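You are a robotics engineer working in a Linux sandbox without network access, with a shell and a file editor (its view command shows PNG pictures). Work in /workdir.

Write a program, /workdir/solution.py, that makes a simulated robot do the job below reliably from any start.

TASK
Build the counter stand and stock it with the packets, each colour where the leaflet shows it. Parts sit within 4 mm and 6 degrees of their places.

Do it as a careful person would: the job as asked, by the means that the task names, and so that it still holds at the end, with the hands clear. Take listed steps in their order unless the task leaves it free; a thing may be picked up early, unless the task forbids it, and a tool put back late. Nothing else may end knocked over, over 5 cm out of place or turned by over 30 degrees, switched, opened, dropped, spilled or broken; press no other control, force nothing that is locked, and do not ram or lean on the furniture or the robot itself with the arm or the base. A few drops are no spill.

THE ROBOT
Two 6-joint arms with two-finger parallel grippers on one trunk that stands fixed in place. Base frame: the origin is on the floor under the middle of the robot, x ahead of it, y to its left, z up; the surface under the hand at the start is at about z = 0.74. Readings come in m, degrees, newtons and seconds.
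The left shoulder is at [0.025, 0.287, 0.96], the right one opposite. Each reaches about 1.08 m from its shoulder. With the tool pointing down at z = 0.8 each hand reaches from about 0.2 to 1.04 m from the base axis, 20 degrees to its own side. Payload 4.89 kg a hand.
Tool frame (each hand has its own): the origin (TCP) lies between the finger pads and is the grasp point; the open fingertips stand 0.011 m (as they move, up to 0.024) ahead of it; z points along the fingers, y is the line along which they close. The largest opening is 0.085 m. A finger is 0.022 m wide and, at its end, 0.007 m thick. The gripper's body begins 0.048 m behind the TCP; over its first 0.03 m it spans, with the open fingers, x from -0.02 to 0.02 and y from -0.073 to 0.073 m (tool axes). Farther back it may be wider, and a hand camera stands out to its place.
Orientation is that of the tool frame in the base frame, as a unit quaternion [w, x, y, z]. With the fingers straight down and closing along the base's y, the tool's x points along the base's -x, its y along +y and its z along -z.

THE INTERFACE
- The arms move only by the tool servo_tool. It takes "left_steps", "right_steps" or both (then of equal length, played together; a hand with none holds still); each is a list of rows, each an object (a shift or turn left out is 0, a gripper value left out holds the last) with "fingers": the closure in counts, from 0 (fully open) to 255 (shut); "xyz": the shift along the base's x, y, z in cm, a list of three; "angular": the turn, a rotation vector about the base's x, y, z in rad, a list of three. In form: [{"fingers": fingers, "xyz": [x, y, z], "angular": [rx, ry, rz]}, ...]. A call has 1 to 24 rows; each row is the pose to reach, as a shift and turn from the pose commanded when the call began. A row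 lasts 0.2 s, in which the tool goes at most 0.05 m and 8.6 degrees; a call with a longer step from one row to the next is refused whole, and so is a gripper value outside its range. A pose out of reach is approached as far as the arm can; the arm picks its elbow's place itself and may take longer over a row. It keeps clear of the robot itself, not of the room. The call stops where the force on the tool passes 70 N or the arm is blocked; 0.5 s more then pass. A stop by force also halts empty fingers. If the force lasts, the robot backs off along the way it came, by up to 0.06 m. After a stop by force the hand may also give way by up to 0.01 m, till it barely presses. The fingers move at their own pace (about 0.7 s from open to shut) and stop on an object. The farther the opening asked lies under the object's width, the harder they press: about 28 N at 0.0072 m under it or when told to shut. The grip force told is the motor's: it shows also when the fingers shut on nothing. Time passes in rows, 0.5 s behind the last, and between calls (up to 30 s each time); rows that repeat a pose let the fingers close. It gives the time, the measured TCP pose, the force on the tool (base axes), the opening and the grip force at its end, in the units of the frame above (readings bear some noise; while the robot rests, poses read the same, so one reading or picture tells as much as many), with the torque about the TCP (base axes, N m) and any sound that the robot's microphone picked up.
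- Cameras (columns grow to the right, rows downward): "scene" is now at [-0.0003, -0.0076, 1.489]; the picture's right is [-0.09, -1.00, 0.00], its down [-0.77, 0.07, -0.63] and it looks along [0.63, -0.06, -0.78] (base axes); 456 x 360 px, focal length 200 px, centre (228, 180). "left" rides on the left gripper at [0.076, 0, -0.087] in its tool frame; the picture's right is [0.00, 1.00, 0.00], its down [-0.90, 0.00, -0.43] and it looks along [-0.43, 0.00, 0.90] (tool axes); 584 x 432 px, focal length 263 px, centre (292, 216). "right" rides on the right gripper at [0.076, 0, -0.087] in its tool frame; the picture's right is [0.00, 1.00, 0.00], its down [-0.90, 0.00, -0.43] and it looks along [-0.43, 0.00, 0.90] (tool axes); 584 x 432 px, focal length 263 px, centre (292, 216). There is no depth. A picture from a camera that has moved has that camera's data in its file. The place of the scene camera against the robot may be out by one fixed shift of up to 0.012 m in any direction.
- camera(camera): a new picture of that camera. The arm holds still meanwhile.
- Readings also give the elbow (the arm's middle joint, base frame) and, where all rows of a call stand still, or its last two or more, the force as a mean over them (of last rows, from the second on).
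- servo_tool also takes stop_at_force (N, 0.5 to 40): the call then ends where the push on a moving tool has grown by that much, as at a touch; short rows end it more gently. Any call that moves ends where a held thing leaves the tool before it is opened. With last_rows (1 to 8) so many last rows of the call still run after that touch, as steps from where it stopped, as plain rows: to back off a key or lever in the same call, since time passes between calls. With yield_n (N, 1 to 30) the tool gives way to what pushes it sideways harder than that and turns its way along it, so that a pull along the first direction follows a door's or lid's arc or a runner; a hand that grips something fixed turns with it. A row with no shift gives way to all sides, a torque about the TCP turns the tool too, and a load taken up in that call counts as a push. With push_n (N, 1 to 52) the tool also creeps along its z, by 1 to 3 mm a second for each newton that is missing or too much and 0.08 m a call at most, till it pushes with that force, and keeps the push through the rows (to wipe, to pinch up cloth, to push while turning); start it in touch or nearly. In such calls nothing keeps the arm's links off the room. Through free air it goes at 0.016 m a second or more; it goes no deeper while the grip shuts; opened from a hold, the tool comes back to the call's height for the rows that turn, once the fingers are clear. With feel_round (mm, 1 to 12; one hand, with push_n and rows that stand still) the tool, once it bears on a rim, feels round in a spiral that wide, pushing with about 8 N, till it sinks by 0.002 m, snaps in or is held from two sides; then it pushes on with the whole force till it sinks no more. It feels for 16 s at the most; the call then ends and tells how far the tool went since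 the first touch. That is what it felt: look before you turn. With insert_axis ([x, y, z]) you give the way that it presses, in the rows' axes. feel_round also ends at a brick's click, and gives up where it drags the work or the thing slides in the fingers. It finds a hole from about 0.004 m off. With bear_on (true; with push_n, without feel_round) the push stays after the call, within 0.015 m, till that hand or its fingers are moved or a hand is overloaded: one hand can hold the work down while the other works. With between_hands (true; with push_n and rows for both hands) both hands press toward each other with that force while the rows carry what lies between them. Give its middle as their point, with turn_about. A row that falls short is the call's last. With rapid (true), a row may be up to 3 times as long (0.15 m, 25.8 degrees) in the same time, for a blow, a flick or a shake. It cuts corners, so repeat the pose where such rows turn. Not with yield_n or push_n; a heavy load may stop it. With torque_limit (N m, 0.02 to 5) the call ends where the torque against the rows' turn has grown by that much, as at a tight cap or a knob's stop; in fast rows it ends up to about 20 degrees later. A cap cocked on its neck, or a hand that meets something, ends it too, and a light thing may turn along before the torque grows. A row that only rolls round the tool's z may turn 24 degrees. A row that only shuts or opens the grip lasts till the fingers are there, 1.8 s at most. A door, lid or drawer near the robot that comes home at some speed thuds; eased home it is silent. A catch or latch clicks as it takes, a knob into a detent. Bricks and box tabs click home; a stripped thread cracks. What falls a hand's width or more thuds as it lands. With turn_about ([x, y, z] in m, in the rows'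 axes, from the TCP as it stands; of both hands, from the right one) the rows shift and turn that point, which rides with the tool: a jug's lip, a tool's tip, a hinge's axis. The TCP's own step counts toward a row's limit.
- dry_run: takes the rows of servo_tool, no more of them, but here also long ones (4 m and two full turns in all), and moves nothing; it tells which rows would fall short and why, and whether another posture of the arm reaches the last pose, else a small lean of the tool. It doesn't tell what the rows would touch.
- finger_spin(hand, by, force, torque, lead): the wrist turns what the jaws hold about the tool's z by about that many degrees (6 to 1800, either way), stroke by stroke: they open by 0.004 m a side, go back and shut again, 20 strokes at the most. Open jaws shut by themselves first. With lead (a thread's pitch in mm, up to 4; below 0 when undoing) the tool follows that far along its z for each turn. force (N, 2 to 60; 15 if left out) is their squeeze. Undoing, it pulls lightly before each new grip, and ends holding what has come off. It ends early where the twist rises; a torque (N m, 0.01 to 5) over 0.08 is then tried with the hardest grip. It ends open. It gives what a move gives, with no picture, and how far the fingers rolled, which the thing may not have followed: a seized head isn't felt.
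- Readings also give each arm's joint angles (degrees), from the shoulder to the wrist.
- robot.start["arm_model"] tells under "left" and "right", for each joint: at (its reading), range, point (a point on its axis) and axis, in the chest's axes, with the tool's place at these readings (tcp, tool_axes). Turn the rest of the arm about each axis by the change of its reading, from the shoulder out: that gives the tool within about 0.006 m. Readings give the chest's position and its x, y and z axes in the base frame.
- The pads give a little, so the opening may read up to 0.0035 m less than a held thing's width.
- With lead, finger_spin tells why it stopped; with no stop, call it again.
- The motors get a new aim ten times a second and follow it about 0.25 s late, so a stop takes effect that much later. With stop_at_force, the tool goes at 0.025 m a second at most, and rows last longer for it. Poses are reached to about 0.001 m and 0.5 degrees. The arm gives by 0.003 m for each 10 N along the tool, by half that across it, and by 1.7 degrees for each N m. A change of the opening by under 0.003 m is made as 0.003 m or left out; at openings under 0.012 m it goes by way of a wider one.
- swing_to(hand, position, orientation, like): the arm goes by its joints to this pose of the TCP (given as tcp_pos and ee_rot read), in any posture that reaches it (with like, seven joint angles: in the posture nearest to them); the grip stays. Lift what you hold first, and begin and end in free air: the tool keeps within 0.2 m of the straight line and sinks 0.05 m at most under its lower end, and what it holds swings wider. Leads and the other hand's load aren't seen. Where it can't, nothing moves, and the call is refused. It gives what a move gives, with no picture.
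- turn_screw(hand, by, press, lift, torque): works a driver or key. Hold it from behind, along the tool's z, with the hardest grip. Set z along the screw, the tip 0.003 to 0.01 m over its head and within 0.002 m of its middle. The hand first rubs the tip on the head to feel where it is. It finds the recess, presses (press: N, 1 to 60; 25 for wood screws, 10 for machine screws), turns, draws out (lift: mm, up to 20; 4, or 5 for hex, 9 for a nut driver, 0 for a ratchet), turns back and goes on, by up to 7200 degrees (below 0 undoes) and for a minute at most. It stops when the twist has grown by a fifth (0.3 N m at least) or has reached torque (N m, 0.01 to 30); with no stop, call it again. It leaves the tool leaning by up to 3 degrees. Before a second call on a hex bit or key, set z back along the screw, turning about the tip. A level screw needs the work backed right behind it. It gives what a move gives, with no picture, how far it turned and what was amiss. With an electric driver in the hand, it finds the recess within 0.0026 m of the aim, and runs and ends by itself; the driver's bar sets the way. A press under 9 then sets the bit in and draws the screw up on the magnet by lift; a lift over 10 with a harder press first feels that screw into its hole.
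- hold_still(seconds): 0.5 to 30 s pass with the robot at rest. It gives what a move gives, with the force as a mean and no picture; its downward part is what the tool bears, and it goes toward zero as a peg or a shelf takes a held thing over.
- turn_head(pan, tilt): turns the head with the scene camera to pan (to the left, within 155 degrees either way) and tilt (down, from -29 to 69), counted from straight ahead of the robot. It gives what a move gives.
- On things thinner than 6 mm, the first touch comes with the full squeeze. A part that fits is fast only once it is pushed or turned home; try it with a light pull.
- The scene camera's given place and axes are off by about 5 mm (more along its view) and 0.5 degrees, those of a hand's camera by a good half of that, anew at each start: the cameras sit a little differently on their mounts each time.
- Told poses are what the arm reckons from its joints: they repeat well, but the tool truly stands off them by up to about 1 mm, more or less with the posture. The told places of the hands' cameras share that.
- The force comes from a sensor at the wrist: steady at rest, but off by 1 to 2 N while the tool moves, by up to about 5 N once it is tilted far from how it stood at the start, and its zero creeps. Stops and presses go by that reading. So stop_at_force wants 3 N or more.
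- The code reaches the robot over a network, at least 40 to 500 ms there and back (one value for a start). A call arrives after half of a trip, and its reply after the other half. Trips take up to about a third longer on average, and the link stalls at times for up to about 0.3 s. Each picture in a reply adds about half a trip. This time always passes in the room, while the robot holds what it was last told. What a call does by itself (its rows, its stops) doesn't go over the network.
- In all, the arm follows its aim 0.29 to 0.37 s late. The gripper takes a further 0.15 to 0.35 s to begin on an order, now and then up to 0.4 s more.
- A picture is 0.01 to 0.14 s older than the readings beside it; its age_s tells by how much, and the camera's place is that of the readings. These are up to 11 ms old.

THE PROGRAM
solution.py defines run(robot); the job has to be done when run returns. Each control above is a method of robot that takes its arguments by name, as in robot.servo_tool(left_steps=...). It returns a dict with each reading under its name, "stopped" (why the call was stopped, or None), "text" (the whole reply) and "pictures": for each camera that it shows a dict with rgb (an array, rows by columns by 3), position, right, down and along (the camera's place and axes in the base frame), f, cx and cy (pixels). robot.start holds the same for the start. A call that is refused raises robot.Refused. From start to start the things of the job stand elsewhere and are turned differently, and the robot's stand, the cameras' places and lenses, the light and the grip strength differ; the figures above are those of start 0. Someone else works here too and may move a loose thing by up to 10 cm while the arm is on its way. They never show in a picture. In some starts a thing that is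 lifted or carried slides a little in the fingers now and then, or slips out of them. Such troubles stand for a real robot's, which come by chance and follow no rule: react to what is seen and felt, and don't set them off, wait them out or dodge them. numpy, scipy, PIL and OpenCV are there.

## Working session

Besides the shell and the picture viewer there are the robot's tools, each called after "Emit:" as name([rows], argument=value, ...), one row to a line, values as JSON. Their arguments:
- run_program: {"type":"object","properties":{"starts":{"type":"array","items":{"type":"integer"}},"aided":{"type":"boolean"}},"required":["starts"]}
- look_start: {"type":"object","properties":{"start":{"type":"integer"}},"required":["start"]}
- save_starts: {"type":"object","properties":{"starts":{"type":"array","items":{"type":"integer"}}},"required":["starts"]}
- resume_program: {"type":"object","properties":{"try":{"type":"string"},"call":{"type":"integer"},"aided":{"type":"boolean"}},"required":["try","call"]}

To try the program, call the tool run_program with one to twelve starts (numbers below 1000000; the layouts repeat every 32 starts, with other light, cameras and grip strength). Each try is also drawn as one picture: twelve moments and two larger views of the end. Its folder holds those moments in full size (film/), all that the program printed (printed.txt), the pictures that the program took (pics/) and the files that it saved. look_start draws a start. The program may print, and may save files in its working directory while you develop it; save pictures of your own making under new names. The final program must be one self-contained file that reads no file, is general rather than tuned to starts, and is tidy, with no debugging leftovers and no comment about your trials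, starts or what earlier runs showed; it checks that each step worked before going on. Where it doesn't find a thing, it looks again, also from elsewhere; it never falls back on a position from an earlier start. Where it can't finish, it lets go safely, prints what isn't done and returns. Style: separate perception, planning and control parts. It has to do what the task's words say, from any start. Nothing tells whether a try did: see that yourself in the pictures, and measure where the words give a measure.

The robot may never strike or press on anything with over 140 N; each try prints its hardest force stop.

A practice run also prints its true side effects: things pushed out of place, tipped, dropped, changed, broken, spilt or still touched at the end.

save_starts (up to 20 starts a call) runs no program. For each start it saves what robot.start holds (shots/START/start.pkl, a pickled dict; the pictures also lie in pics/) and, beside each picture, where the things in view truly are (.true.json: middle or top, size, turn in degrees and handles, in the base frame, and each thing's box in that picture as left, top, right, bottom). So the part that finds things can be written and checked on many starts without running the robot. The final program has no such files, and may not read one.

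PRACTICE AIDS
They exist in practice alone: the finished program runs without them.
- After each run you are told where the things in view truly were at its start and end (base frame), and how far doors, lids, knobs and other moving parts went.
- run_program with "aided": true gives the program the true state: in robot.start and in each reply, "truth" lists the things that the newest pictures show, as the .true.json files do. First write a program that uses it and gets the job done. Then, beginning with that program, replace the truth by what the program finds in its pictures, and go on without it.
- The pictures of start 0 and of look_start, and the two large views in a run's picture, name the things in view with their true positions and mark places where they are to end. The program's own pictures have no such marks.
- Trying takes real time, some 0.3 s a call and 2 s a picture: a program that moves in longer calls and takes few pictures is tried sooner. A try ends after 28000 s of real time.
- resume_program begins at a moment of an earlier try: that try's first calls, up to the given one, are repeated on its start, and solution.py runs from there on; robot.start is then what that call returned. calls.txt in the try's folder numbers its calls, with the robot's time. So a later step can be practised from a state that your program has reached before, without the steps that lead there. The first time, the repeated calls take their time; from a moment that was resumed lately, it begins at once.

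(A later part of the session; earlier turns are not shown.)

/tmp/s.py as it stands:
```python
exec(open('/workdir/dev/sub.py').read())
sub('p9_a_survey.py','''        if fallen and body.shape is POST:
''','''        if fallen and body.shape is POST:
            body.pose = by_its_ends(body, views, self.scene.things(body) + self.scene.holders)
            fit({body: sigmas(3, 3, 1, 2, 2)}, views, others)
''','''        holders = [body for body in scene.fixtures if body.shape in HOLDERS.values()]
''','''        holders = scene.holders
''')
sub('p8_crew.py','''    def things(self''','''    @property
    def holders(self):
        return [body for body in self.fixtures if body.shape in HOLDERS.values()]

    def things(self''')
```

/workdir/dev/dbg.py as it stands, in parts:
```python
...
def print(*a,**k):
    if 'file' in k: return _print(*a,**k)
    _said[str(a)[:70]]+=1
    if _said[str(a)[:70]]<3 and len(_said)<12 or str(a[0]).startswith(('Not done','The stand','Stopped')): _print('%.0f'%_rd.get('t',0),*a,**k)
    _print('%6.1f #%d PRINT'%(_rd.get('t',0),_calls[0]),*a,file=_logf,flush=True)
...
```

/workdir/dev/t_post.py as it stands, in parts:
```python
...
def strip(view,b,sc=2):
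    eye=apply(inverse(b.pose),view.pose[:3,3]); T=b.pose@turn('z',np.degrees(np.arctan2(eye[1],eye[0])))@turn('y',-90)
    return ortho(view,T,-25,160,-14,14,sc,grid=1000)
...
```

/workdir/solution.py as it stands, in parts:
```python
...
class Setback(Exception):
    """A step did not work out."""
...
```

View /workdir/dev/a.png

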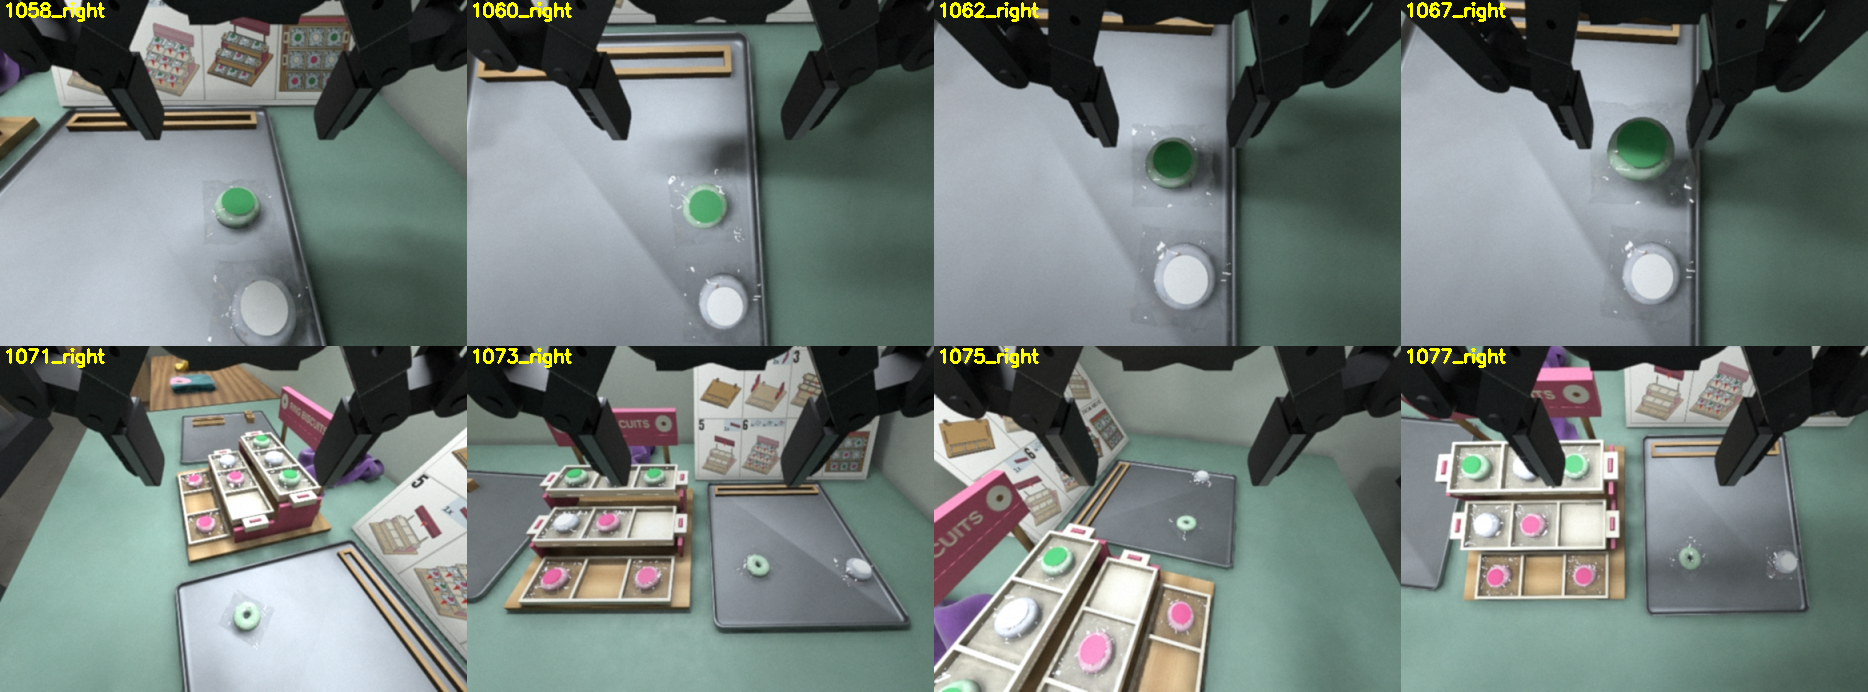

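```bash
cd /workdir/runs; python3 - <<'E'
import glob,re,collections
full=0;C=collections.Counter()
for f in sorted(glob.glob('0*/printed.txt')):
    t=open(f).read(); d=f.split('/')[0]
    try: src=open(d+'/solution.py').read()
    except: src=''
    forced='dropped on purpose' in src; asm="Setback('enough')" in src
    if 'class Stocker' in src and not forced and not asm:
        full+=1
        s=re.findall(r'the (\w+(?: packet)?) slipped',t)
        for k in s: C[k]+=1
        if any('packet' in k for k in s) or 'Not done' in t: print(d,s,t.strip().split('\n')[-1][:90])
print(full,C)
E
cat /workdir/dev/explib.py | head -60; sed -n 1,40p /workdir/dev/e_onbase.py; cat /workdir/dev/devlib.py
```

```text
014_start64 [] Not done: ['right side', 'left side', 'lower shelf', 'upper shelf', 'right post', 'left po
014_start65 [] Not done: ['right side', 'green packet at the back left', 'white packet at the back centre
014_start66 [] Not done: ['right side', 'green packet at the back left', 'white packet at the back centre
014_start67 ['side'] Not done: ['left side', 'lower shelf', 'upper shelf', 'right post', 'left post', 'header']
014_start68 [] Not done: ['right side', 'green packet at the back left', 'white packet at the back centre
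014_start69 [] Not done: ['right side', 'green packet at the back left', 'white packet at the back centre
014_start70 [] Not done: ['left side', 'right post', 'left post', 'header']
014_start71 ['side'] Not done: ['right side', 'left side', 'lower shelf', 'upper shelf', 'right post', 'left po
014_start72 [] Not done: ['right post', 'green packet at the back left', 'white packet at the back centre
014_start73 ['header'] Not done: ['header']
018_start74 [] Not done: pink packet at the front right
018_start75 [] Not done: pink packet at the front right
018_start77 [] Not done: white packet at the back centre
018_start78 [] Not done: right side, left side, lower shelf, upper shelf, right post, left post, header, 
018_start79 [] Not done: white packet at the back centre, pink packet at the front right
018_start80 [] Not done: pink packet at the front left, pink packet at the front right
018_start81 ['white packet'] The stand is built and stocked.
020_start75 ['post'] 1928 Not done: left post, header, packets
020_start82 ['shelf', 'shelf', 'shelf'] 1083 Not done: upper shelf, right post, left post, header, packets
020_start85 ['shelf'] 1515 Not done: upper shelf, right post, left post, header, packets
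039_start5101 [] 461 Not done: packets
039_start5110 ['shelf'] 497 Not done: packets
039_start5114 [] 585 Not done: packets
040_start5216 [] 508 Not done: packets
040_start5217 [] 481 Not done: packets
040_start5219 [] 466 Not done: packets
040_start5222 [] 487 Not done: packets
040_start5224 [] 518 Not done: packets
040_start5226 [] 461 Not done: packets
040_start5229 [] 553 Not done: packets
040_start5232 [] 443 Not done: packets
040_start5233 [] 414 Not done: packets
040_start5234 [] 460 Not done: packets
040_start5246 [] 416 Not done: packets
040_start5247 [] 423 Not done: packets
045_start5434 ['header', 'header', 'green packet'] Not done: green packet at the front centre
128 Counter({'shelf': 9, 'header': 4, 'post': 3, 'side': 2, 'white packet': 1, 'green packet': 1})
import numpy as np, pickle, time
from scipy.spatial.transform import Rotation as Rot

def q2R(q): return Rot.from_quat([q[1],q[2],q[3],q[0]]).as_matrix()
def R2q(R):
    q=Rot.from_matrix(R).as_quat(); return [float(q[3]),float(q[0]),float(q[1]),float(q[2])]
DOWN=np.diag([-1.,1,-1])
def Rz(d): return Rot.from_euler('z',d,degrees=True).as_matrix()
def Ry(d): return Rot.from_euler('y',d,degrees=True).as_matrix()
def Rx(d): return Rot.from_euler('x',d,degrees=True).as_matrix()
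class Rob:
    def __init__(s,robot):
        s.r=robot; s.last=robot.start; s.n=0
        s.cmd={h:(np.array(robot.start[h+'_tcp_pos']),q2R(robot.start[h+'_ee_rot'])) for h in('left','right')}
    def pose(s,h): return np.array(s.last[h+'_tcp_pos']),q2R(s.last[h+'_ee_rot'])
    def move(s,h,p=None,R=None,fingers=None,step=0.04,hold=0,**kw):
        p0,R0=s.cmd[h]
        p=p0 if p is None else np.array(p,float); R=R0 if R is None else R
        rv=Rot.from_matrix(R@R0.T).as_rotvec()
        n=max(1,int(np.ceil(max(np.linalg.norm(p-p0)/step,np.degrees(np.linalg.norm(rv))/8))))
        k=int(np.ceil(n/(24-hold)))
        for j in range(k):
            m=int(np.ceil(n/k))
            rows=[dict(xyz=list(map(float,(p-p0)*100/k*(i+1)/m)),angular=list(map(float,rv/k*(i+1)/m))) for i in range(m)]
            rows+=[dict(rows[-1]) for _ in range(hold)]
            if fingers is not None:
                for r in rows: r['fingers']=int(fingers)
            s.last=s.r.servo_tool(**{h+'_steps':rows},**kw)
            if s.last['stopped']:
                print('STOP',s.last['stopped']); s.cmd[h]=s.pose(h); return s.last
        s.cmd[h]=(p,R)
        q,Q=s.pose(h)
        print(h,'at',np.round(q,4),'err',np.round((q-p)*1000,1),round(np.degrees(Rot.from_matrix(Q@R.T).magnitude()),2),'F',s.last[h+'_force'],'w',s.last[h+'_width'],'pics',list(s.last.get('pictures',{})))
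        return s.last
    def shot(s,cam,name=None):
        r=s.r.camera(camera=cam); s.last={**s.last,**r}
        d=dict(r['pictures'][cam]); d['reply']={k:v for k,v in r.items() if k!='pictures'}
        pickle.dump(d,open('shot_%02d_%s.pkl'%(s.n,name or cam),'wb')); s.n+=1
        return d
    def look(s,h,target,dist,yaw=0,pitch=0,name=None):
        R=Rz(yaw)@Ry(-pitch)@DOWN
        along=R@np.array([-0.43,0,0.903])
        cam=np.array(target)-dist*along
        p=cam-R@np.array([0.076,0,-0.087])
        s.move(h,p,R,hold=2)
        return s.shot(h,name)

import random as _random
def run(robot):
    scene=Scene(); crew=Crew(robot,scene); survey=Survey(crew); B=Builder(crew,survey)
    r=_random.Random(str(robot.start['left_tcp_pos'])+str(robot.start['pictures']['scene']['rgb'].sum()))
    survey.carry_out(); B.places=POSTS
    for place in POSTS:
        try:
            B.fetch(place); h=B.hand; body=h.load
            crew.withdraw(h)
            p=scene.base.pose@shift(r.uniform(-.02,.08),r.uniform(-.06,.06),.022)@turn('z',yaw_of(B.seat))
            crew.travel(h,moved(B.tool_for(p),z=.04)); h.go(B.tool_for(p))
            a=r.uniform(0,6.28); h.go(moved(h.aim,.004*np.cos(a),.004*np.sin(a))@twist(np.r_[0,0,0,.13*np.cos(a),.13*np.sin(a),0]))
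            B.let_go(); body.lost=True; scene.loose.remove(body); B.places=POSTS[1:]
            log('DROP post')
            spot=np.r_[body.centre[:2],TABLE+.04]
            crew.inspect(spot[None],0.34,[(70,35),(0,35),(-70,35),(0,0)])
        except Setback as e: print(e); return
import pickle,glob,sys,os,json,time
_src=''.join(open(f).read() for f in sorted(glob.glob('/workdir/dev/'+os.environ.get('SRC','')+'p[0-9]_*.py')))
_f='/tmp/allsrc%s.py'%os.environ.get('SRC','').strip('/'); open(_f,'w').write(_src)
exec(compile(_src,_f,'exec'))
np.set_printoptions(precision=2,suppress=True,linewidth=170)
M0=shift(0.0763,0,-0.0866); M0[:3,:3]=Rotation.from_matrix([[0,-0.90264,-0.4304],[1,0,0],[0,-0.4304,0.90264]]).as_matrix()
def mmdeg(T):
    v=untwist(T); return np.r_[v[:3]*1000,np.degrees(v[3:])]
def oldview(f,cam):
    d=pickle.load(open(f,'rb')); v=View(cam,d); return View(cam,d,v.told@inverse(MOUNT),0.0852)
def draw(view,bodies,sc=2.0,rot=True,crop=None,mask=True):
    im=np.clip(view.image,0,255).astype(np.uint8)[:,:,::-1].copy()
    if mask:
        c,_=cv2.findContours(view.free,cv2.RETR_LIST,cv2.CHAIN_APPROX_NONE); cv2.drawContours(im,c,-1,(255,120,0),1)
    im=cv2.resize(im,None,fx=sc,fy=sc,interpolation=cv2.INTER_CUBIC)
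    for b in bodies:
        if b.shape.tint is None: continue
        m=match_edges(b,view,bodies,2)
        if m is None: continue
        e,_=edge_errors(m,b,view); px=view.project(apply(b.pose_with(view.tools),m.points))
        for p,ee,w in zip(px,e,m.weights):
            cv2.circle(im,tuple(np.round(((p+0.5)*sc-0.5)*16).astype(int)),12,(0,255,0) if abs(ee)<1.2 and w>.15 else (255,0,255),-1,cv2.LINE_AA,4)
    if crop is not None:
        c=((view.project(np.array(crop[0]))+.5)*sc).astype(int); h=int(crop[1]*sc)
        im=cv2.copyMakeBorder(im,h,h,h,h,0)[max(c[1],0):max(c[1],0)+2*h,max(c[0],0):max(c[0],0)+2*h]
    return np.ascontiguousarray(im[::-1,::-1]) if rot else im
def sheet(ims,out='/workdir/dev/a.png',c=None):
    n=len(ims); c=c or (1 if n==1 else (2 if n<=4 else 3 if n<=9 else 4))
    h=max(i.shape[0] for i in ims); w=max(i.shape[1] for i in ims)
    M=np.zeros((h*((n+c-1)//c),w*c,3),np.uint8)
    for i,im in enumerate(ims): M[i//c*h:i//c*h+im.shape[0],i%c*w:i%c*w+im.shape[1]]=im
    cv2.imwrite(out,M)
def ortho(view,T,x0,x1,y0,y1,sc=4,grid=10):
    """picture rectified on the plane z=0 of T, mm; right=+x, up=+y"""
    xs=np.arange(x0,x1,1/sc); ys=np.arange(y1,y0,-1/sc); X,Y=np.meshgrid(xs,ys)
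    P=np.stack([X,Y,0*X],-1)*MM
    im=np.clip(view.sample(view.project(apply(T,P))),0,255).astype(np.uint8)[:,:,::-1].copy()
    for x in range(int(np.ceil(x0/grid))*grid,int(x1),grid):
        u=int((x-x0)*sc); cv2.line(im,(u,0),(u,8),(0,255,255),1)
        if x%(2*grid)==0: cv2.putText(im,str(x),(u-10,20),0,0.35,(0,255,255))
        for y in range(int(np.ceil(y0/grid))*grid,int(y1),grid): cv2.circle(im,(u,int((y1-y)*sc)),1,(255,255,0),-1)
    for y in range(int(np.ceil(y0/grid))*grid,int(y1),grid):
        if y%(2*grid)==0: cv2.putText(im,str(y),(2,int((y1-y)*sc)+4),0,0.35,(0,255,255))
    return im
def edge_report(body,views,others=(),sways=None,reach=3,minn=8):
    """3D offset of each straight model edge"""
    acc={}
    for v in views:
        m=match_edges(body,v,list(others)+[body],reach)
        if m is None: continue
        e,J=edge_errors(m,body,v); jb=J[body]
        cr=body.shape.creases
        for p,ee,j,w in zip(m.points,e,jb,m.weights):
            if w<.3: continue
            d=np.abs(cr[:,0]-p).sum(1) if len(cr) else np.array([1]); k=d.argmin()
            if d[k]>1e-7: continue
            t=cr[k,1]; ax=np.abs(t).argmax()
            if np.abs(t[ax])<0.99999: continue
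            o=[i for i in range(3) if i!=ax]
            acc.setdefault(('xyz'[o[0]],round(p[o[0]]*1000,1),'xyz'[o[1]],round(p[o[1]]*1000,1)),[]).append((j[o[0]]*MM,j[o[1]]*MM,-ee))
    for k in sorted(acc):
        A=np.array(acc[k])
        if len(A)<minn: continue
        w=np.ones(len(A))
        for it in range(6):
            N=A[:,:2].T@(A[:,:2]*w[:,None])+np.eye(2)*0.3; s=np.linalg.solve(N,A[:,:2].T@(A[:,2]*w)); w=1/(1+((A[:,:2]@s-A[:,2])/.5)**2)
        sd=np.sqrt(np.diag(np.linalg.inv(N)))*.5
        print('%s=%6.1f -> %7.2f (%.2f)  %s=%6.1f -> %7.2f (%.2f) n=%d'%(k[0],k[1],k[1]+s[0],sd[0],k[2],k[3],k[3]+s[1],sd[1],len(A)))
def loadviews(run,idx=None,cams=None):
    d=glob.glob('/workdir/runs/%03d_*'%run)[0] if isinstance(run,int) else (run if '/' in run else '/workdir/runs/%s_start%s'%tuple(run.split(':')))
    cams=cams or {'left':Camera('left'),'right':Camera('right')}; out={}
    for f in sorted(glob.glob(d+'/v[0-9][0-9][0-9]_*.pkl')):
        i=int(os.path.basename(f)[1:4])
        if idx is not None and i not in idx: continue
        q=pickle.load(open(f,'rb')); v=View(cams[q['name']],q['p'],q.get('tools') or {q['name']:q['tool']},q['opening'],q.get('other',())); v.truth=q['truth']; v.number=i; v.raw=q['p']['rgb']; v.error=q['error']; v.q=q; out[i]=v
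        cams[q['name']].error=q['error']
    return out,cams
def bodies_at(v):
    out=[]
    for d in v.q['bodies']:
        sh=d['shape'][0]; sh=globals()[sh] if isinstance(sh,str) else {p.name:p for p in PACKETS}.get(d.get('colour')) or next((h for h in HOLDERS.values() if h.blocks.shape==np.shape(sh) and np.allclose(h.blocks,sh)),None) or Shape('x',solids=sh)
        b=Body(sh,d['pose'],out[0] if d['parent'] else None,d['holder']); b.place=d['place']; b.colour=d.get('colour'); out.append(b)
    return out
def raw(v,sc=1.0,rot=True):
    im=cv2.resize(v.raw[:,:,::-1].copy(),None,fx=sc,fy=sc,interpolation=cv2.INTER_CUBIC if sc>1 else cv2.INTER_AREA)
    im=np.ascontiguousarray(im[::-1,::-1]) if rot else im
    cv2.putText(im,str(v.number),(3,14),0,.5,(0,255,255)); return im
def truth_bodies(things):
    out={k:[] for k in ('base','side','shelf','post','header','packet')}
    for t in {(t['name'],tuple(t['centre'])):t for t in things}.values():
        n=t['name']; c=t['centre']; z=t.get('foot_top_z',[0.744])[0]
        if n=='stand base': out.setdefault('base',[]).append(Body(BASE,upright(c[0],c[1],0.74,t['yaw']+90)))
        if n=='stepped side': out.setdefault('side',[]).append(Body(SIDE,upright(c[0],c[1],z,t['yaw']+90)))
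        if n=='pocket shelf': out.setdefault('shelf',[]).append(Body(SHELF,upright(c[0],c[1],z,t['yaw']+90)))
        if n=='sign post': out.setdefault('post',[]).append(Body(POST,upright(c[0],c[1],z,0)))
        if n=='header sign': out.setdefault('header',[]).append(Body(HEADER,upright(c[0],c[1],z,t['yaw']+90)))
        if n=='shop packet': out.setdefault('packet',[]).append(t)
    return out
def start_truth(s):
    return [t for c in ('scene','left','right') for t in json.load(open(f'/workdir/shots/{s%32}/pics/000_{c}.true.json'))['things']]
class FakeRobot:
    def __init__(s,n): s.start=pickle.load(open(f'/workdir/shots/{n%32}/start.pkl','rb'))
def world_at(run,i):
    """scene and crew as they were at view i"""
    V,cams=loadviews(run,[i]); v=V[i]; B=bodies_at(v)
    scene=Scene(); crew=Crew(FakeRobot(int(run.split(':')[1])),scene); scene.corner=v.q['corner']; scene.base=B[0]
    byname={p.name:p for p in ASSEMBLY}
    for b in B[1:]:
        if b.shape.tint is None:
            scene.fixtures.append(b)
            if b.shape is LEAFLET: scene.leaflet=b
            if b.shape is PACKET_TRAY: scene.packet_tray=b
        elif b.place:
            pl=byname.get(b.place) or next(p for p in pockets([[b.shape]*3]*3) if p.name==b.place)
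            scene.mounted[pl]=b
        else: scene.loose.append(b)
    for h in crew.hands:
        T=v.q['tools'][h.name]; x,y,z,w=Rotation.from_matrix(T[:3,:3]).as_quat()
        h.readings[h.name+'_tcp_pos']=T[:3,3].tolist(); h.readings[h.name+'_ee_rot']=[w,x,y,z]; h.aim=T
        h.load=next((b for b in scene.loose if b.holder==h.name),None)
    return scene,crew,v
def desc(m):
    t=m.grasp.tool; return '%s h%.0f t%.0f c%.0f'%('L' if m.arm.shoulder[1]>0 else 'R',yaw_of(t@DOWN),lean_of(t@DOWN),m.grasp.cost)
def xyzy(T): return '(%.1f %.1f %.1f yaw %.1f lean %.1f)'%(*(T[:3,3]*1000),yaw_of(T if T[2,2]>-0.01 else T@DOWN),lean_of(T if T[2,2]>-0.01 else T@DOWN))
def why(space_bodies,spheres):
    r=sorted((round(Space([b],{}).clearance(spheres)*1000,1),b.shape.name) for b in space_bodies); return r[:3]
def show(*specs,sc=1.0,c=None,dr=True):
    ims=[]
    for run,idx in specs:
        V,_=loadviews(run,idx)
        for i in idx:
            im=draw(V[i],bodies_at(V[i]),sc,mask=False) if dr else raw(V[i],sc)
            cv2.putText(im,'%s %d'%(run,i),(3,14),0,.5,(0,255,255)); ims.append(im)
    sheet(ims,c=c)
```

```bash
cd /workdir; md5sum solution.py; wc solution.py; cd dev; cat t_fin.py; cat t_meas.py; ls /workdir | head -50
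```

```text
76f6d2d92d0d1081edd0d8c764e8bb98  solution.py
  2532  14946 124882 solution.py
import glob,cv2,sys,numpy as np
ims=[]
for d in sorted(glob.glob('/workdir/runs/%s*'%sys.argv[1])):
    f=sorted(glob.glob(d+'/pics/*.png'),key=lambda s:int(s.split('/')[-1].split('_')[0]))[-1]
    im=cv2.imread(f)[::-1,::-1][40:400,92:492].copy(); im=cv2.resize(im,None,fx=.8,fy=.8,interpolation=cv2.INTER_AREA)
    cv2.putText(im,d.split('start')[-1],(3,14),0,.5,(0,255,255)); ims.append(im)
c=5 if len(ims)<=10 else 6
h,w=ims[0].shape[:2]; M=np.zeros((h*((len(ims)+c-1)//c),w*c,3),np.uint8)
for i,im in enumerate(ims): M[i//c*h:i//c*h+h,i%c*w:i%c*w+w]=im
cv2.imwrite('/workdir/dev/a.png',M)
import numpy as np
# base; side,shelf,post,side,shelf,post,header; packets  (x,y in mm, yaw)
D={
5310:"705 -165 -90;728 -48 -90;768 -165 -90;825 -80 -90;729 -282 -90;689 -164 -90;825 -250 -90;824 -165 -90;689 -163 -91;766 -235 -92;610 -95 -90;767 -162 -90;611 -234 -90;689 -233 -92;766 -93 -91;689 -96 -90",
5311:"705 -115 -90;728 2 -90;767 -115 -90;825 -30 -90;729 -232 -90;689 -115 -90;825 -200 -91;825 -114 -90;612 -186 91;766 -184 -91;690 -115 90;765 -114 -91;611 -46 89;688 -184 -92;767 -44 -88;689 -44 -91",
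5312:"655 -115 -90;678 2 -90;717 -115 -90;775 -29 -90;679 -232 -90;640 -115 -90;775 -199 -90;775 -114 -90;638 -115 -90;718 -183 -89;561 -185 -90;639 -43 -91;560 -44 -91;717 -114 -92;716 -43 -91;639 -184 -92",
5313:"663 -65 -88;683 52 -88;725 -63 -88;780 24 -88;689 -181 -89;647 -65 -89;785 -146 -87;782 -61 -88;571 -138 91;726 -132 -89;647 -65 -89;725 -62 -85;567 2 95;649 -135 -88;722 8 -87;646 5 -90",
5314:"717 -114 -95;750 0 -95;779 -120 -95;844 -40 -95;730 -233 -95;702 -113 -95;829 -209 -125;836 -124 -95;618 -176 86;774 -188 -92;629 -37 -6;779 -118 -96;700 -111 -95;695 -181 -96;785 -48 -92;707 -42 -95",
5315:"755 -15 -90;778 102 -90;817 -15 -90;875 70 -90;778 -132 -90;739 -15 -90;875 -100 -90;874 -14 -90;661 56 -90;816 -85 -87;739 -16 89;740 56 -90;661 -85 91;816 -14 -89;661 -15 -91;739 -84 -88",
5316:"616 -66 -88;634 52 -88;678 -64 -88;732 24 -89;643 -182 -88;600 -67 -88;739 -146 -87;734 -61 -88;524 -138 -88;679 -131 -90;519 1 -87;596 5 -89;600 -67 92;602 -134 -89;675 6 -90;677 -62 -88",
5317:"612 -25 -92;639 91 -92;673 -27 -92;735 56 -93;630 -143 -92;596 -24 -92;729 -115 -92;732 -29 -92;517 -91 88;669 -96 -91;595 -24 -93;599 46 -92;522 48 87;674 -27 -93;676 44 -93;593 -93 -92",
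5318:"755 -165 -90;778 -48 -90;816 -165 -90;875 -80 -90;778 -282 -90;739 -164 -90;875 -250 -90;874 -165 -90;661 -94 -91;817 -234 -91;661 -234 -90;739 -96 -90;738 -164 -89;816 -164 -90;816 -94 -91;739 -233 -89",
5319:"655 -65 -90;678 52 -90;717 -65 -90;775 20 -89;678 -182 -90;639 -65 -90;775 -150 -116;774 -64 -90;560 -135 -90;717 -133 -91;639 -63 -89;717 -62 -88;561 6 -90;639 -133 -88;561 -64 -90;639 7 -90",
5320:"805 48 -90;827 165 -90;867 48 90;925 134 -90;828 -69 -90;789 49 -90;925 -37 -90;924 49 -90;710 -20 -89;867 -22 -92;789 48 -94;788 116 -90;710 118 -85;868 46 -91;868 121 -89;788 -19 -91",
5321:"768 -216 -94;799 -101 -94;830 -220 -94;893 -139 -94;783 -334 -94;752 -215 -94;881 -309 -94;887 -225 -94;753 -213 -96;823 -288 -93;670 -280 85;757 -145 -94;678 -140 87;830 -220 86;834 -147 -93;745 -283 -94"}
parts=np.array([(23,117),(23,-117),(-16,0),(62,0),(119.6,85),(119.6,-85),(119.6,0)])
pock=np.array([(x,y) for x in(-94,-16,62) for y in(-70,0,70)])
w=lambda a,p:(a+p/2)%p-p/2
for s,t in D.items():
    a=np.array([r.split() for r in t.split(';')],float); b=a[0]; th=np.radians(b[2]+90)
    R=np.array([[np.cos(th),-np.sin(th)],[np.sin(th),np.cos(th)]]); l=(a[:,:2]-b[:2])@R
    e=lambda L,P:np.linalg.norm(L[:,None]-P,axis=2).min(1).max()
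    print(s,'parts %.1f mm %.0f deg | posts spin %.0f | packets %.1f mm, %.0f deg (mod 90), %.0f (mod 180)'%(e(l[1:8],parts),np.abs(w(a[[1,2,4,5,7],2]-b[2],180)).max(),np.abs(w(a[[3,6],2]-b[2],360)).max(),e(l[8:],pock),np.abs(w(a[8:,2]-b[2],90)).max(),np.abs(w(a[8:,2]-b[2],180)).max()))
__pycache__
dev
pics
runs
shots
solution.py
start0
```

```bash
cd /workdir/dev; python3 t_fin.py 045; ls ../runs | tail -14; ls ../runs/045_start5434; cat ../runs/045_start5434/printed.txt | tail -50
```

```text
044_start5360
044_start5361
045_start5410
045_start5413
045_start5418
045_start5419
045_start5420
045_start5421
045_start5426
045_start5428
045_start5430
045_start5432
045_start5434
045_start5436
calls.txt
film
film.png
pics
printed.txt
solution.py
header: the header slipped out of the right hand
header: no grip brings the header to its place
header: no grip brings the header to its place
header: no clear way for the right hand
header: the header slipped out of the left hand
white packet at the middle right: the fingers met something at the white packet
white packet at the middle right: the fingers met something at the white packet
white packet at the middle right: the fingers met something at the white packet
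green packet at the front centre: the green packet was not found
green packet at the front centre: the green packet was not found
green packet at the front centre: the green packet was not found
white packet at the back centre: the fingers met something at the white packet
white packet at the middle right: the fingers met something at the white packet
white packet at the middle right: the fingers met something at the white packet
white packet at the middle right: the fingers met something at the white packet
green packet at the front centre: the green packet slipped out of the right hand
green packet at the front centre: the green packet was not found
green packet at the front centre: the green packet was not found
green packet at the front centre: the green packet was not found
green packet at the front centre: the green packet was not found
green packet at the front centre: the green packet was not found
Not done: green packet at the front centre
```

View /workdir/dev/a.png

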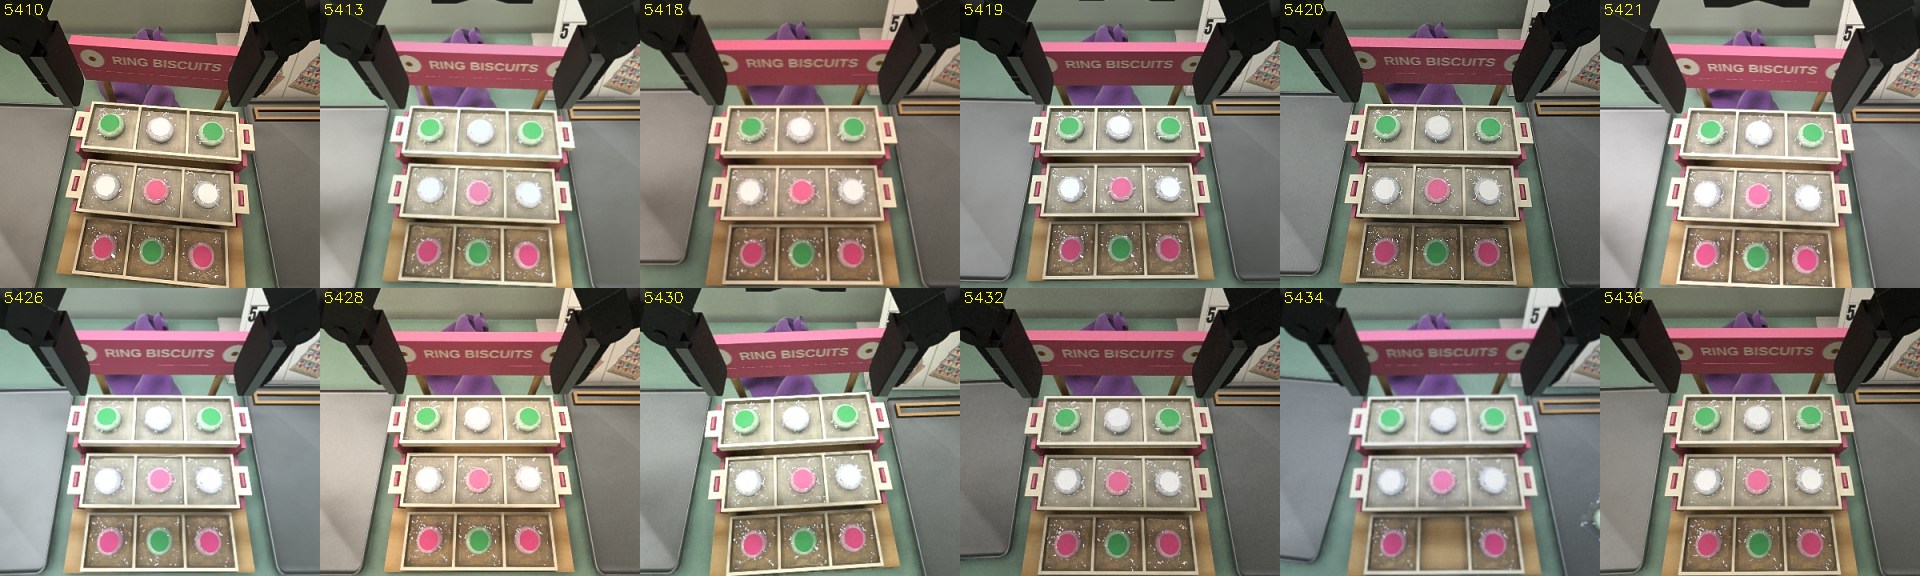

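```bash
cd /workdir/dev; wc p[0-9]_*.py; cat mk.sh; grep -n "^class \|^def \|^    def " p[0-9]_*.py | awk -F: '{printf "%s:%s:%s\n",$1,$2,$3}' | sed 's/(.*//' | tr '\n' ';' | sed 's/p\([0-9]\)_[a-z]*.py:/\1:/g; s/    def //g'
```

```text
    93    299   2529 p1_geometry.py
   297   2015  14943 p2_shapes.py
   372   2285  18078 p3_fit.py
   220   1519  12095 p4_find.py
   125    783   6102 p4_packets.py
    81    528   4528 p5_kin.py
   253   1801  13298 p6_plan.py
   108    522   4706 p7_hand.py
   220   1220  10767 p8_crew.py
   207   1294  11628 p9_a_survey.py
   556   2680  26208 p9_b_handle.py
  2532  14946 124882 total
#!/bin/bash
# mk.sh [experiment]: builds solution.py, with the hooks and an experiment if given
cd /workdir/dev
if [ -n "$1" ]; then cat p[0-9]_*.py dbg.py "$@" > ../solution.py; else cat p[0-9]_*.py > ../solution.py; fi
python3 -c "import ast;ast.parse(open('/workdir/solution.py').read())"
1:23:def shift;1:29:def turn;1:35:def twist;1:43:def untwist;1:47:def inverse;1:54:def apply;1:58:def upright;1:62:def moved;1:67:def yaw_of;1:71:def lean_of;1:75:def wrap;1:79:def gap;1:85:def unit;1:89:def dot;2:7:def hues;2:14:class Tint;2:21:__call__;2:43:def block;2:48:def within;2:55:def lattice;2:61:class Shape;2:69:__init__;2:83:_rod_boxes;2:87:_filled;2:90:_creases;2:112:_ring;2:118:edges;2:139:edge_strength;2:148:shares;2:153:class Dowel;2:156:shares;2:163:class Packet;2:166:__init__;2:172:class PalePacket;2:175:edges;2:183:edge_strength;2:187:def pocket_row;2:192:def base_shape;2:201:def shelf_shape;2:221:def resting;2:227:def look_alikes;2:239:def tray_shape;2:258:class Place;2:266:seats;2:270:seat_like;2:273:holds;2:292:def pockets;3:7:def tip_of;3:12:def gripper_hulls;3:30:def gripper_spheres;3:51:class Camera;3:54:__init__;3:57:balanced;3:71:class View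;3:74:__init__;3:90:pose;3:93:pixels;3:96:project;3:99:sample;3:103:tinted;3:108:flattened;3:118:shows;3:124:free_of;3:132:_blank;3:138:_mask_robot;3:150:class Body;3:163:pose_with;3:169:merit;3:174:lying;3:179:centre;3:182:free;3:187:def hidden;3:203:class EdgeMatch;3:210:def visible_edges;3:234:def match_edges;3:254:def edge_errors;3:268:def sigmas;3:278:def fit;3:322:def fit_best;3:324:outcome;3:337:def fit_widely;3:345:def fit_tumbled;3:355:def play_in_grip;3:362:def play_at_rest;3:368:def play_in_seat;4:12:def find_table;4:22:def find_cloths;4:37:def around;4:42:def evidence;4:56:def occupancy;4:67:def template;4:82:def upright_guesses;4:90:layer;4:93:mean_at;4:107:def relief;4:117:def tumbled_guesses;4:130:score;4:161:def overlap;4:168:def print_height;4:180:def right_way_round;4:188:def by_its_ends;4:207:def find_parts;4:10:def band_mean;4:20:def sticker_likeness;4:35:def find_packets;4:55:def fit_packet;4:65:def blurred;4:69:def on_straight_edges;4:76:def film_yaw;4:107:def read_panel;5:8:class Posture;5:17:class Arm;5:20:__init__;5:30:posture;5:47:strain;5:56:reaches;5:59:line;5:72:spheres;6:7:class Space;6:10:__init__;6:19:clearance;6:27:room_for;6:30:in_sight;6:40:class Mover;6:46:spheres;6:54:passes;6:72:route;6:90:def sighting;6:98:def viewpoints;6:116:class Grasp;6:124:def pinch;6:131:def edge_pinch;6:168:def touches;6:178:def slides;6:183:clear;6:187:new;6:199:class Move;6:207:def way_out;6:213:def backed_off;6:219:def headroom;6:226:def moves;6:243:room;7:7:class Setback;7:11:class OutOfReach;7:15:class Misjudged;7:19:def counts_for;7:23:class Hand;7:26:__init__;7:35:pose;7:42:opening;7:45:play;7:69:take_up;7:74:give_up;7:79:way;7:89:go;7:102:feel_through;7:107:set_opening;8:10:class Scene;8:13:__init__;8:18:area;8:22:holders;8:25:things;8:29:bodies;8:32:stand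;8:39:mount;8:43:unmount;8:49:target;8:61:sits;8:66:astray;8:73:on_stand;8:78:settle;8:91:obstacles;8:95:free_spots;8:110:resting_places;8:118:class Crew;8:121:__init__;8:126:other;8:129:hand_of;8:132:nearest;8:138:tools;8:141:space;8:147:spaces_among;8:152:try_travel;8:164:travel;8:174:parking;8:180:park;8:185:withdraw;8:194:look;8:199:face;8:211:inspect;p9_a_survey.py:11:class Survey;p9_a_survey.py:14:__init__;p9_a_survey.py:18:carry_out;p9_a_survey.py:26:take_stock;p9_a_survey.py:46:furnish;p9_a_survey.py:63:table_corner;p9_a_survey.py:74:look_out;p9_a_survey.py:84:find;p9_a_survey.py:100:calibrate;p9_a_survey.py:113:read_leaflet;p9_a_survey.py:124:examine;p9_a_survey.py:130:examine_part;p9_a_survey.py:149:examine_packet;p9_a_survey.py:161:seek;p9_a_survey.py:176:identify;p9_a_survey.py:201:check_stand;p9_b_handle.py:13:def broad_side;p9_b_handle.py:19:class Builder;p9_b_handle.py:24:__init__;p9_b_handle.py:31:vacant;p9_b_handle.py:34:work_through;p9_b_handle.py:47:next_place;p9_b_handle.py:50:fill;p9_b_handle.py:62:recover;p9_b_handle.py:79:review;p9_b_handle.py:89:grip_serves;p9_b_handle.py:97:in_the_way;p9_b_handle.py:101:clear_away;p9_b_handle.py:112:fetch;p9_b_handle.py:127:choose;p9_b_handle.py:136:locate;p9_b_handle.py:142:uncover;p9_b_handle.py:150:adopt;p9_b_handle.py:159:seats;p9_b_handle.py:162:ways;p9_b_handle.py:167:plan;p9_b_handle.py:171:stopover;p9_b_handle.py:183:relay;p9_b_handle.py:201:slides;p9_b_handle.py:209:lose;p9_b_handle.py:213:approach;p9_b_handle.py:226:confirm;p9_b_handle.py:232:take;p9_b_handle.py:254:squeeze;p9_b_handle.py:258:close_on;p9_b_handle.py:264:drag;p9_b_handle.py:271:draw;p9_b_handle.py:285:tool_for;p9_b_handle.py:289:can_set;p9_b_handle.py:296:goal_for;p9_b_handle.py:301:halting_height;p9_b_handle.py:308:line_up;p9_b_handle.py:336:watch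;p9_b_handle.py:342:measure;p9_b_handle.py:352:lower;p9_b_handle.py:366:set_in;p9_b_handle.py:374:let_go;p9_b_handle.py:381:leave;p9_b_handle.py:395:set_down;p9_b_handle.py:403:unload;p9_b_handle.py:426:class Stocker;p9_b_handle.py:431:__init__;p9_b_handle.py:435:next_place;p9_b_handle.py:439:in_the_way;p9_b_handle.py:443:way_home;p9_b_handle.py:446:seats;p9_b_handle.py:449:slides;p9_b_handle.py:455:confirm;p9_b_handle.py:462:squeeze;p9_b_handle.py:471:tool_for;p9_b_handle.py:477:halting_height;p9_b_handle.py:480:line_up;p9_b_handle.py:483:watch;p9_b_handle.py:486:set_in;p9_b_handle.py:492:let_go;p9_b_handle.py:498:off_middle;p9_b_handle.py:503:even_out;p9_b_handle.py:517:centre;p9_b_handle.py:534:def run;
```

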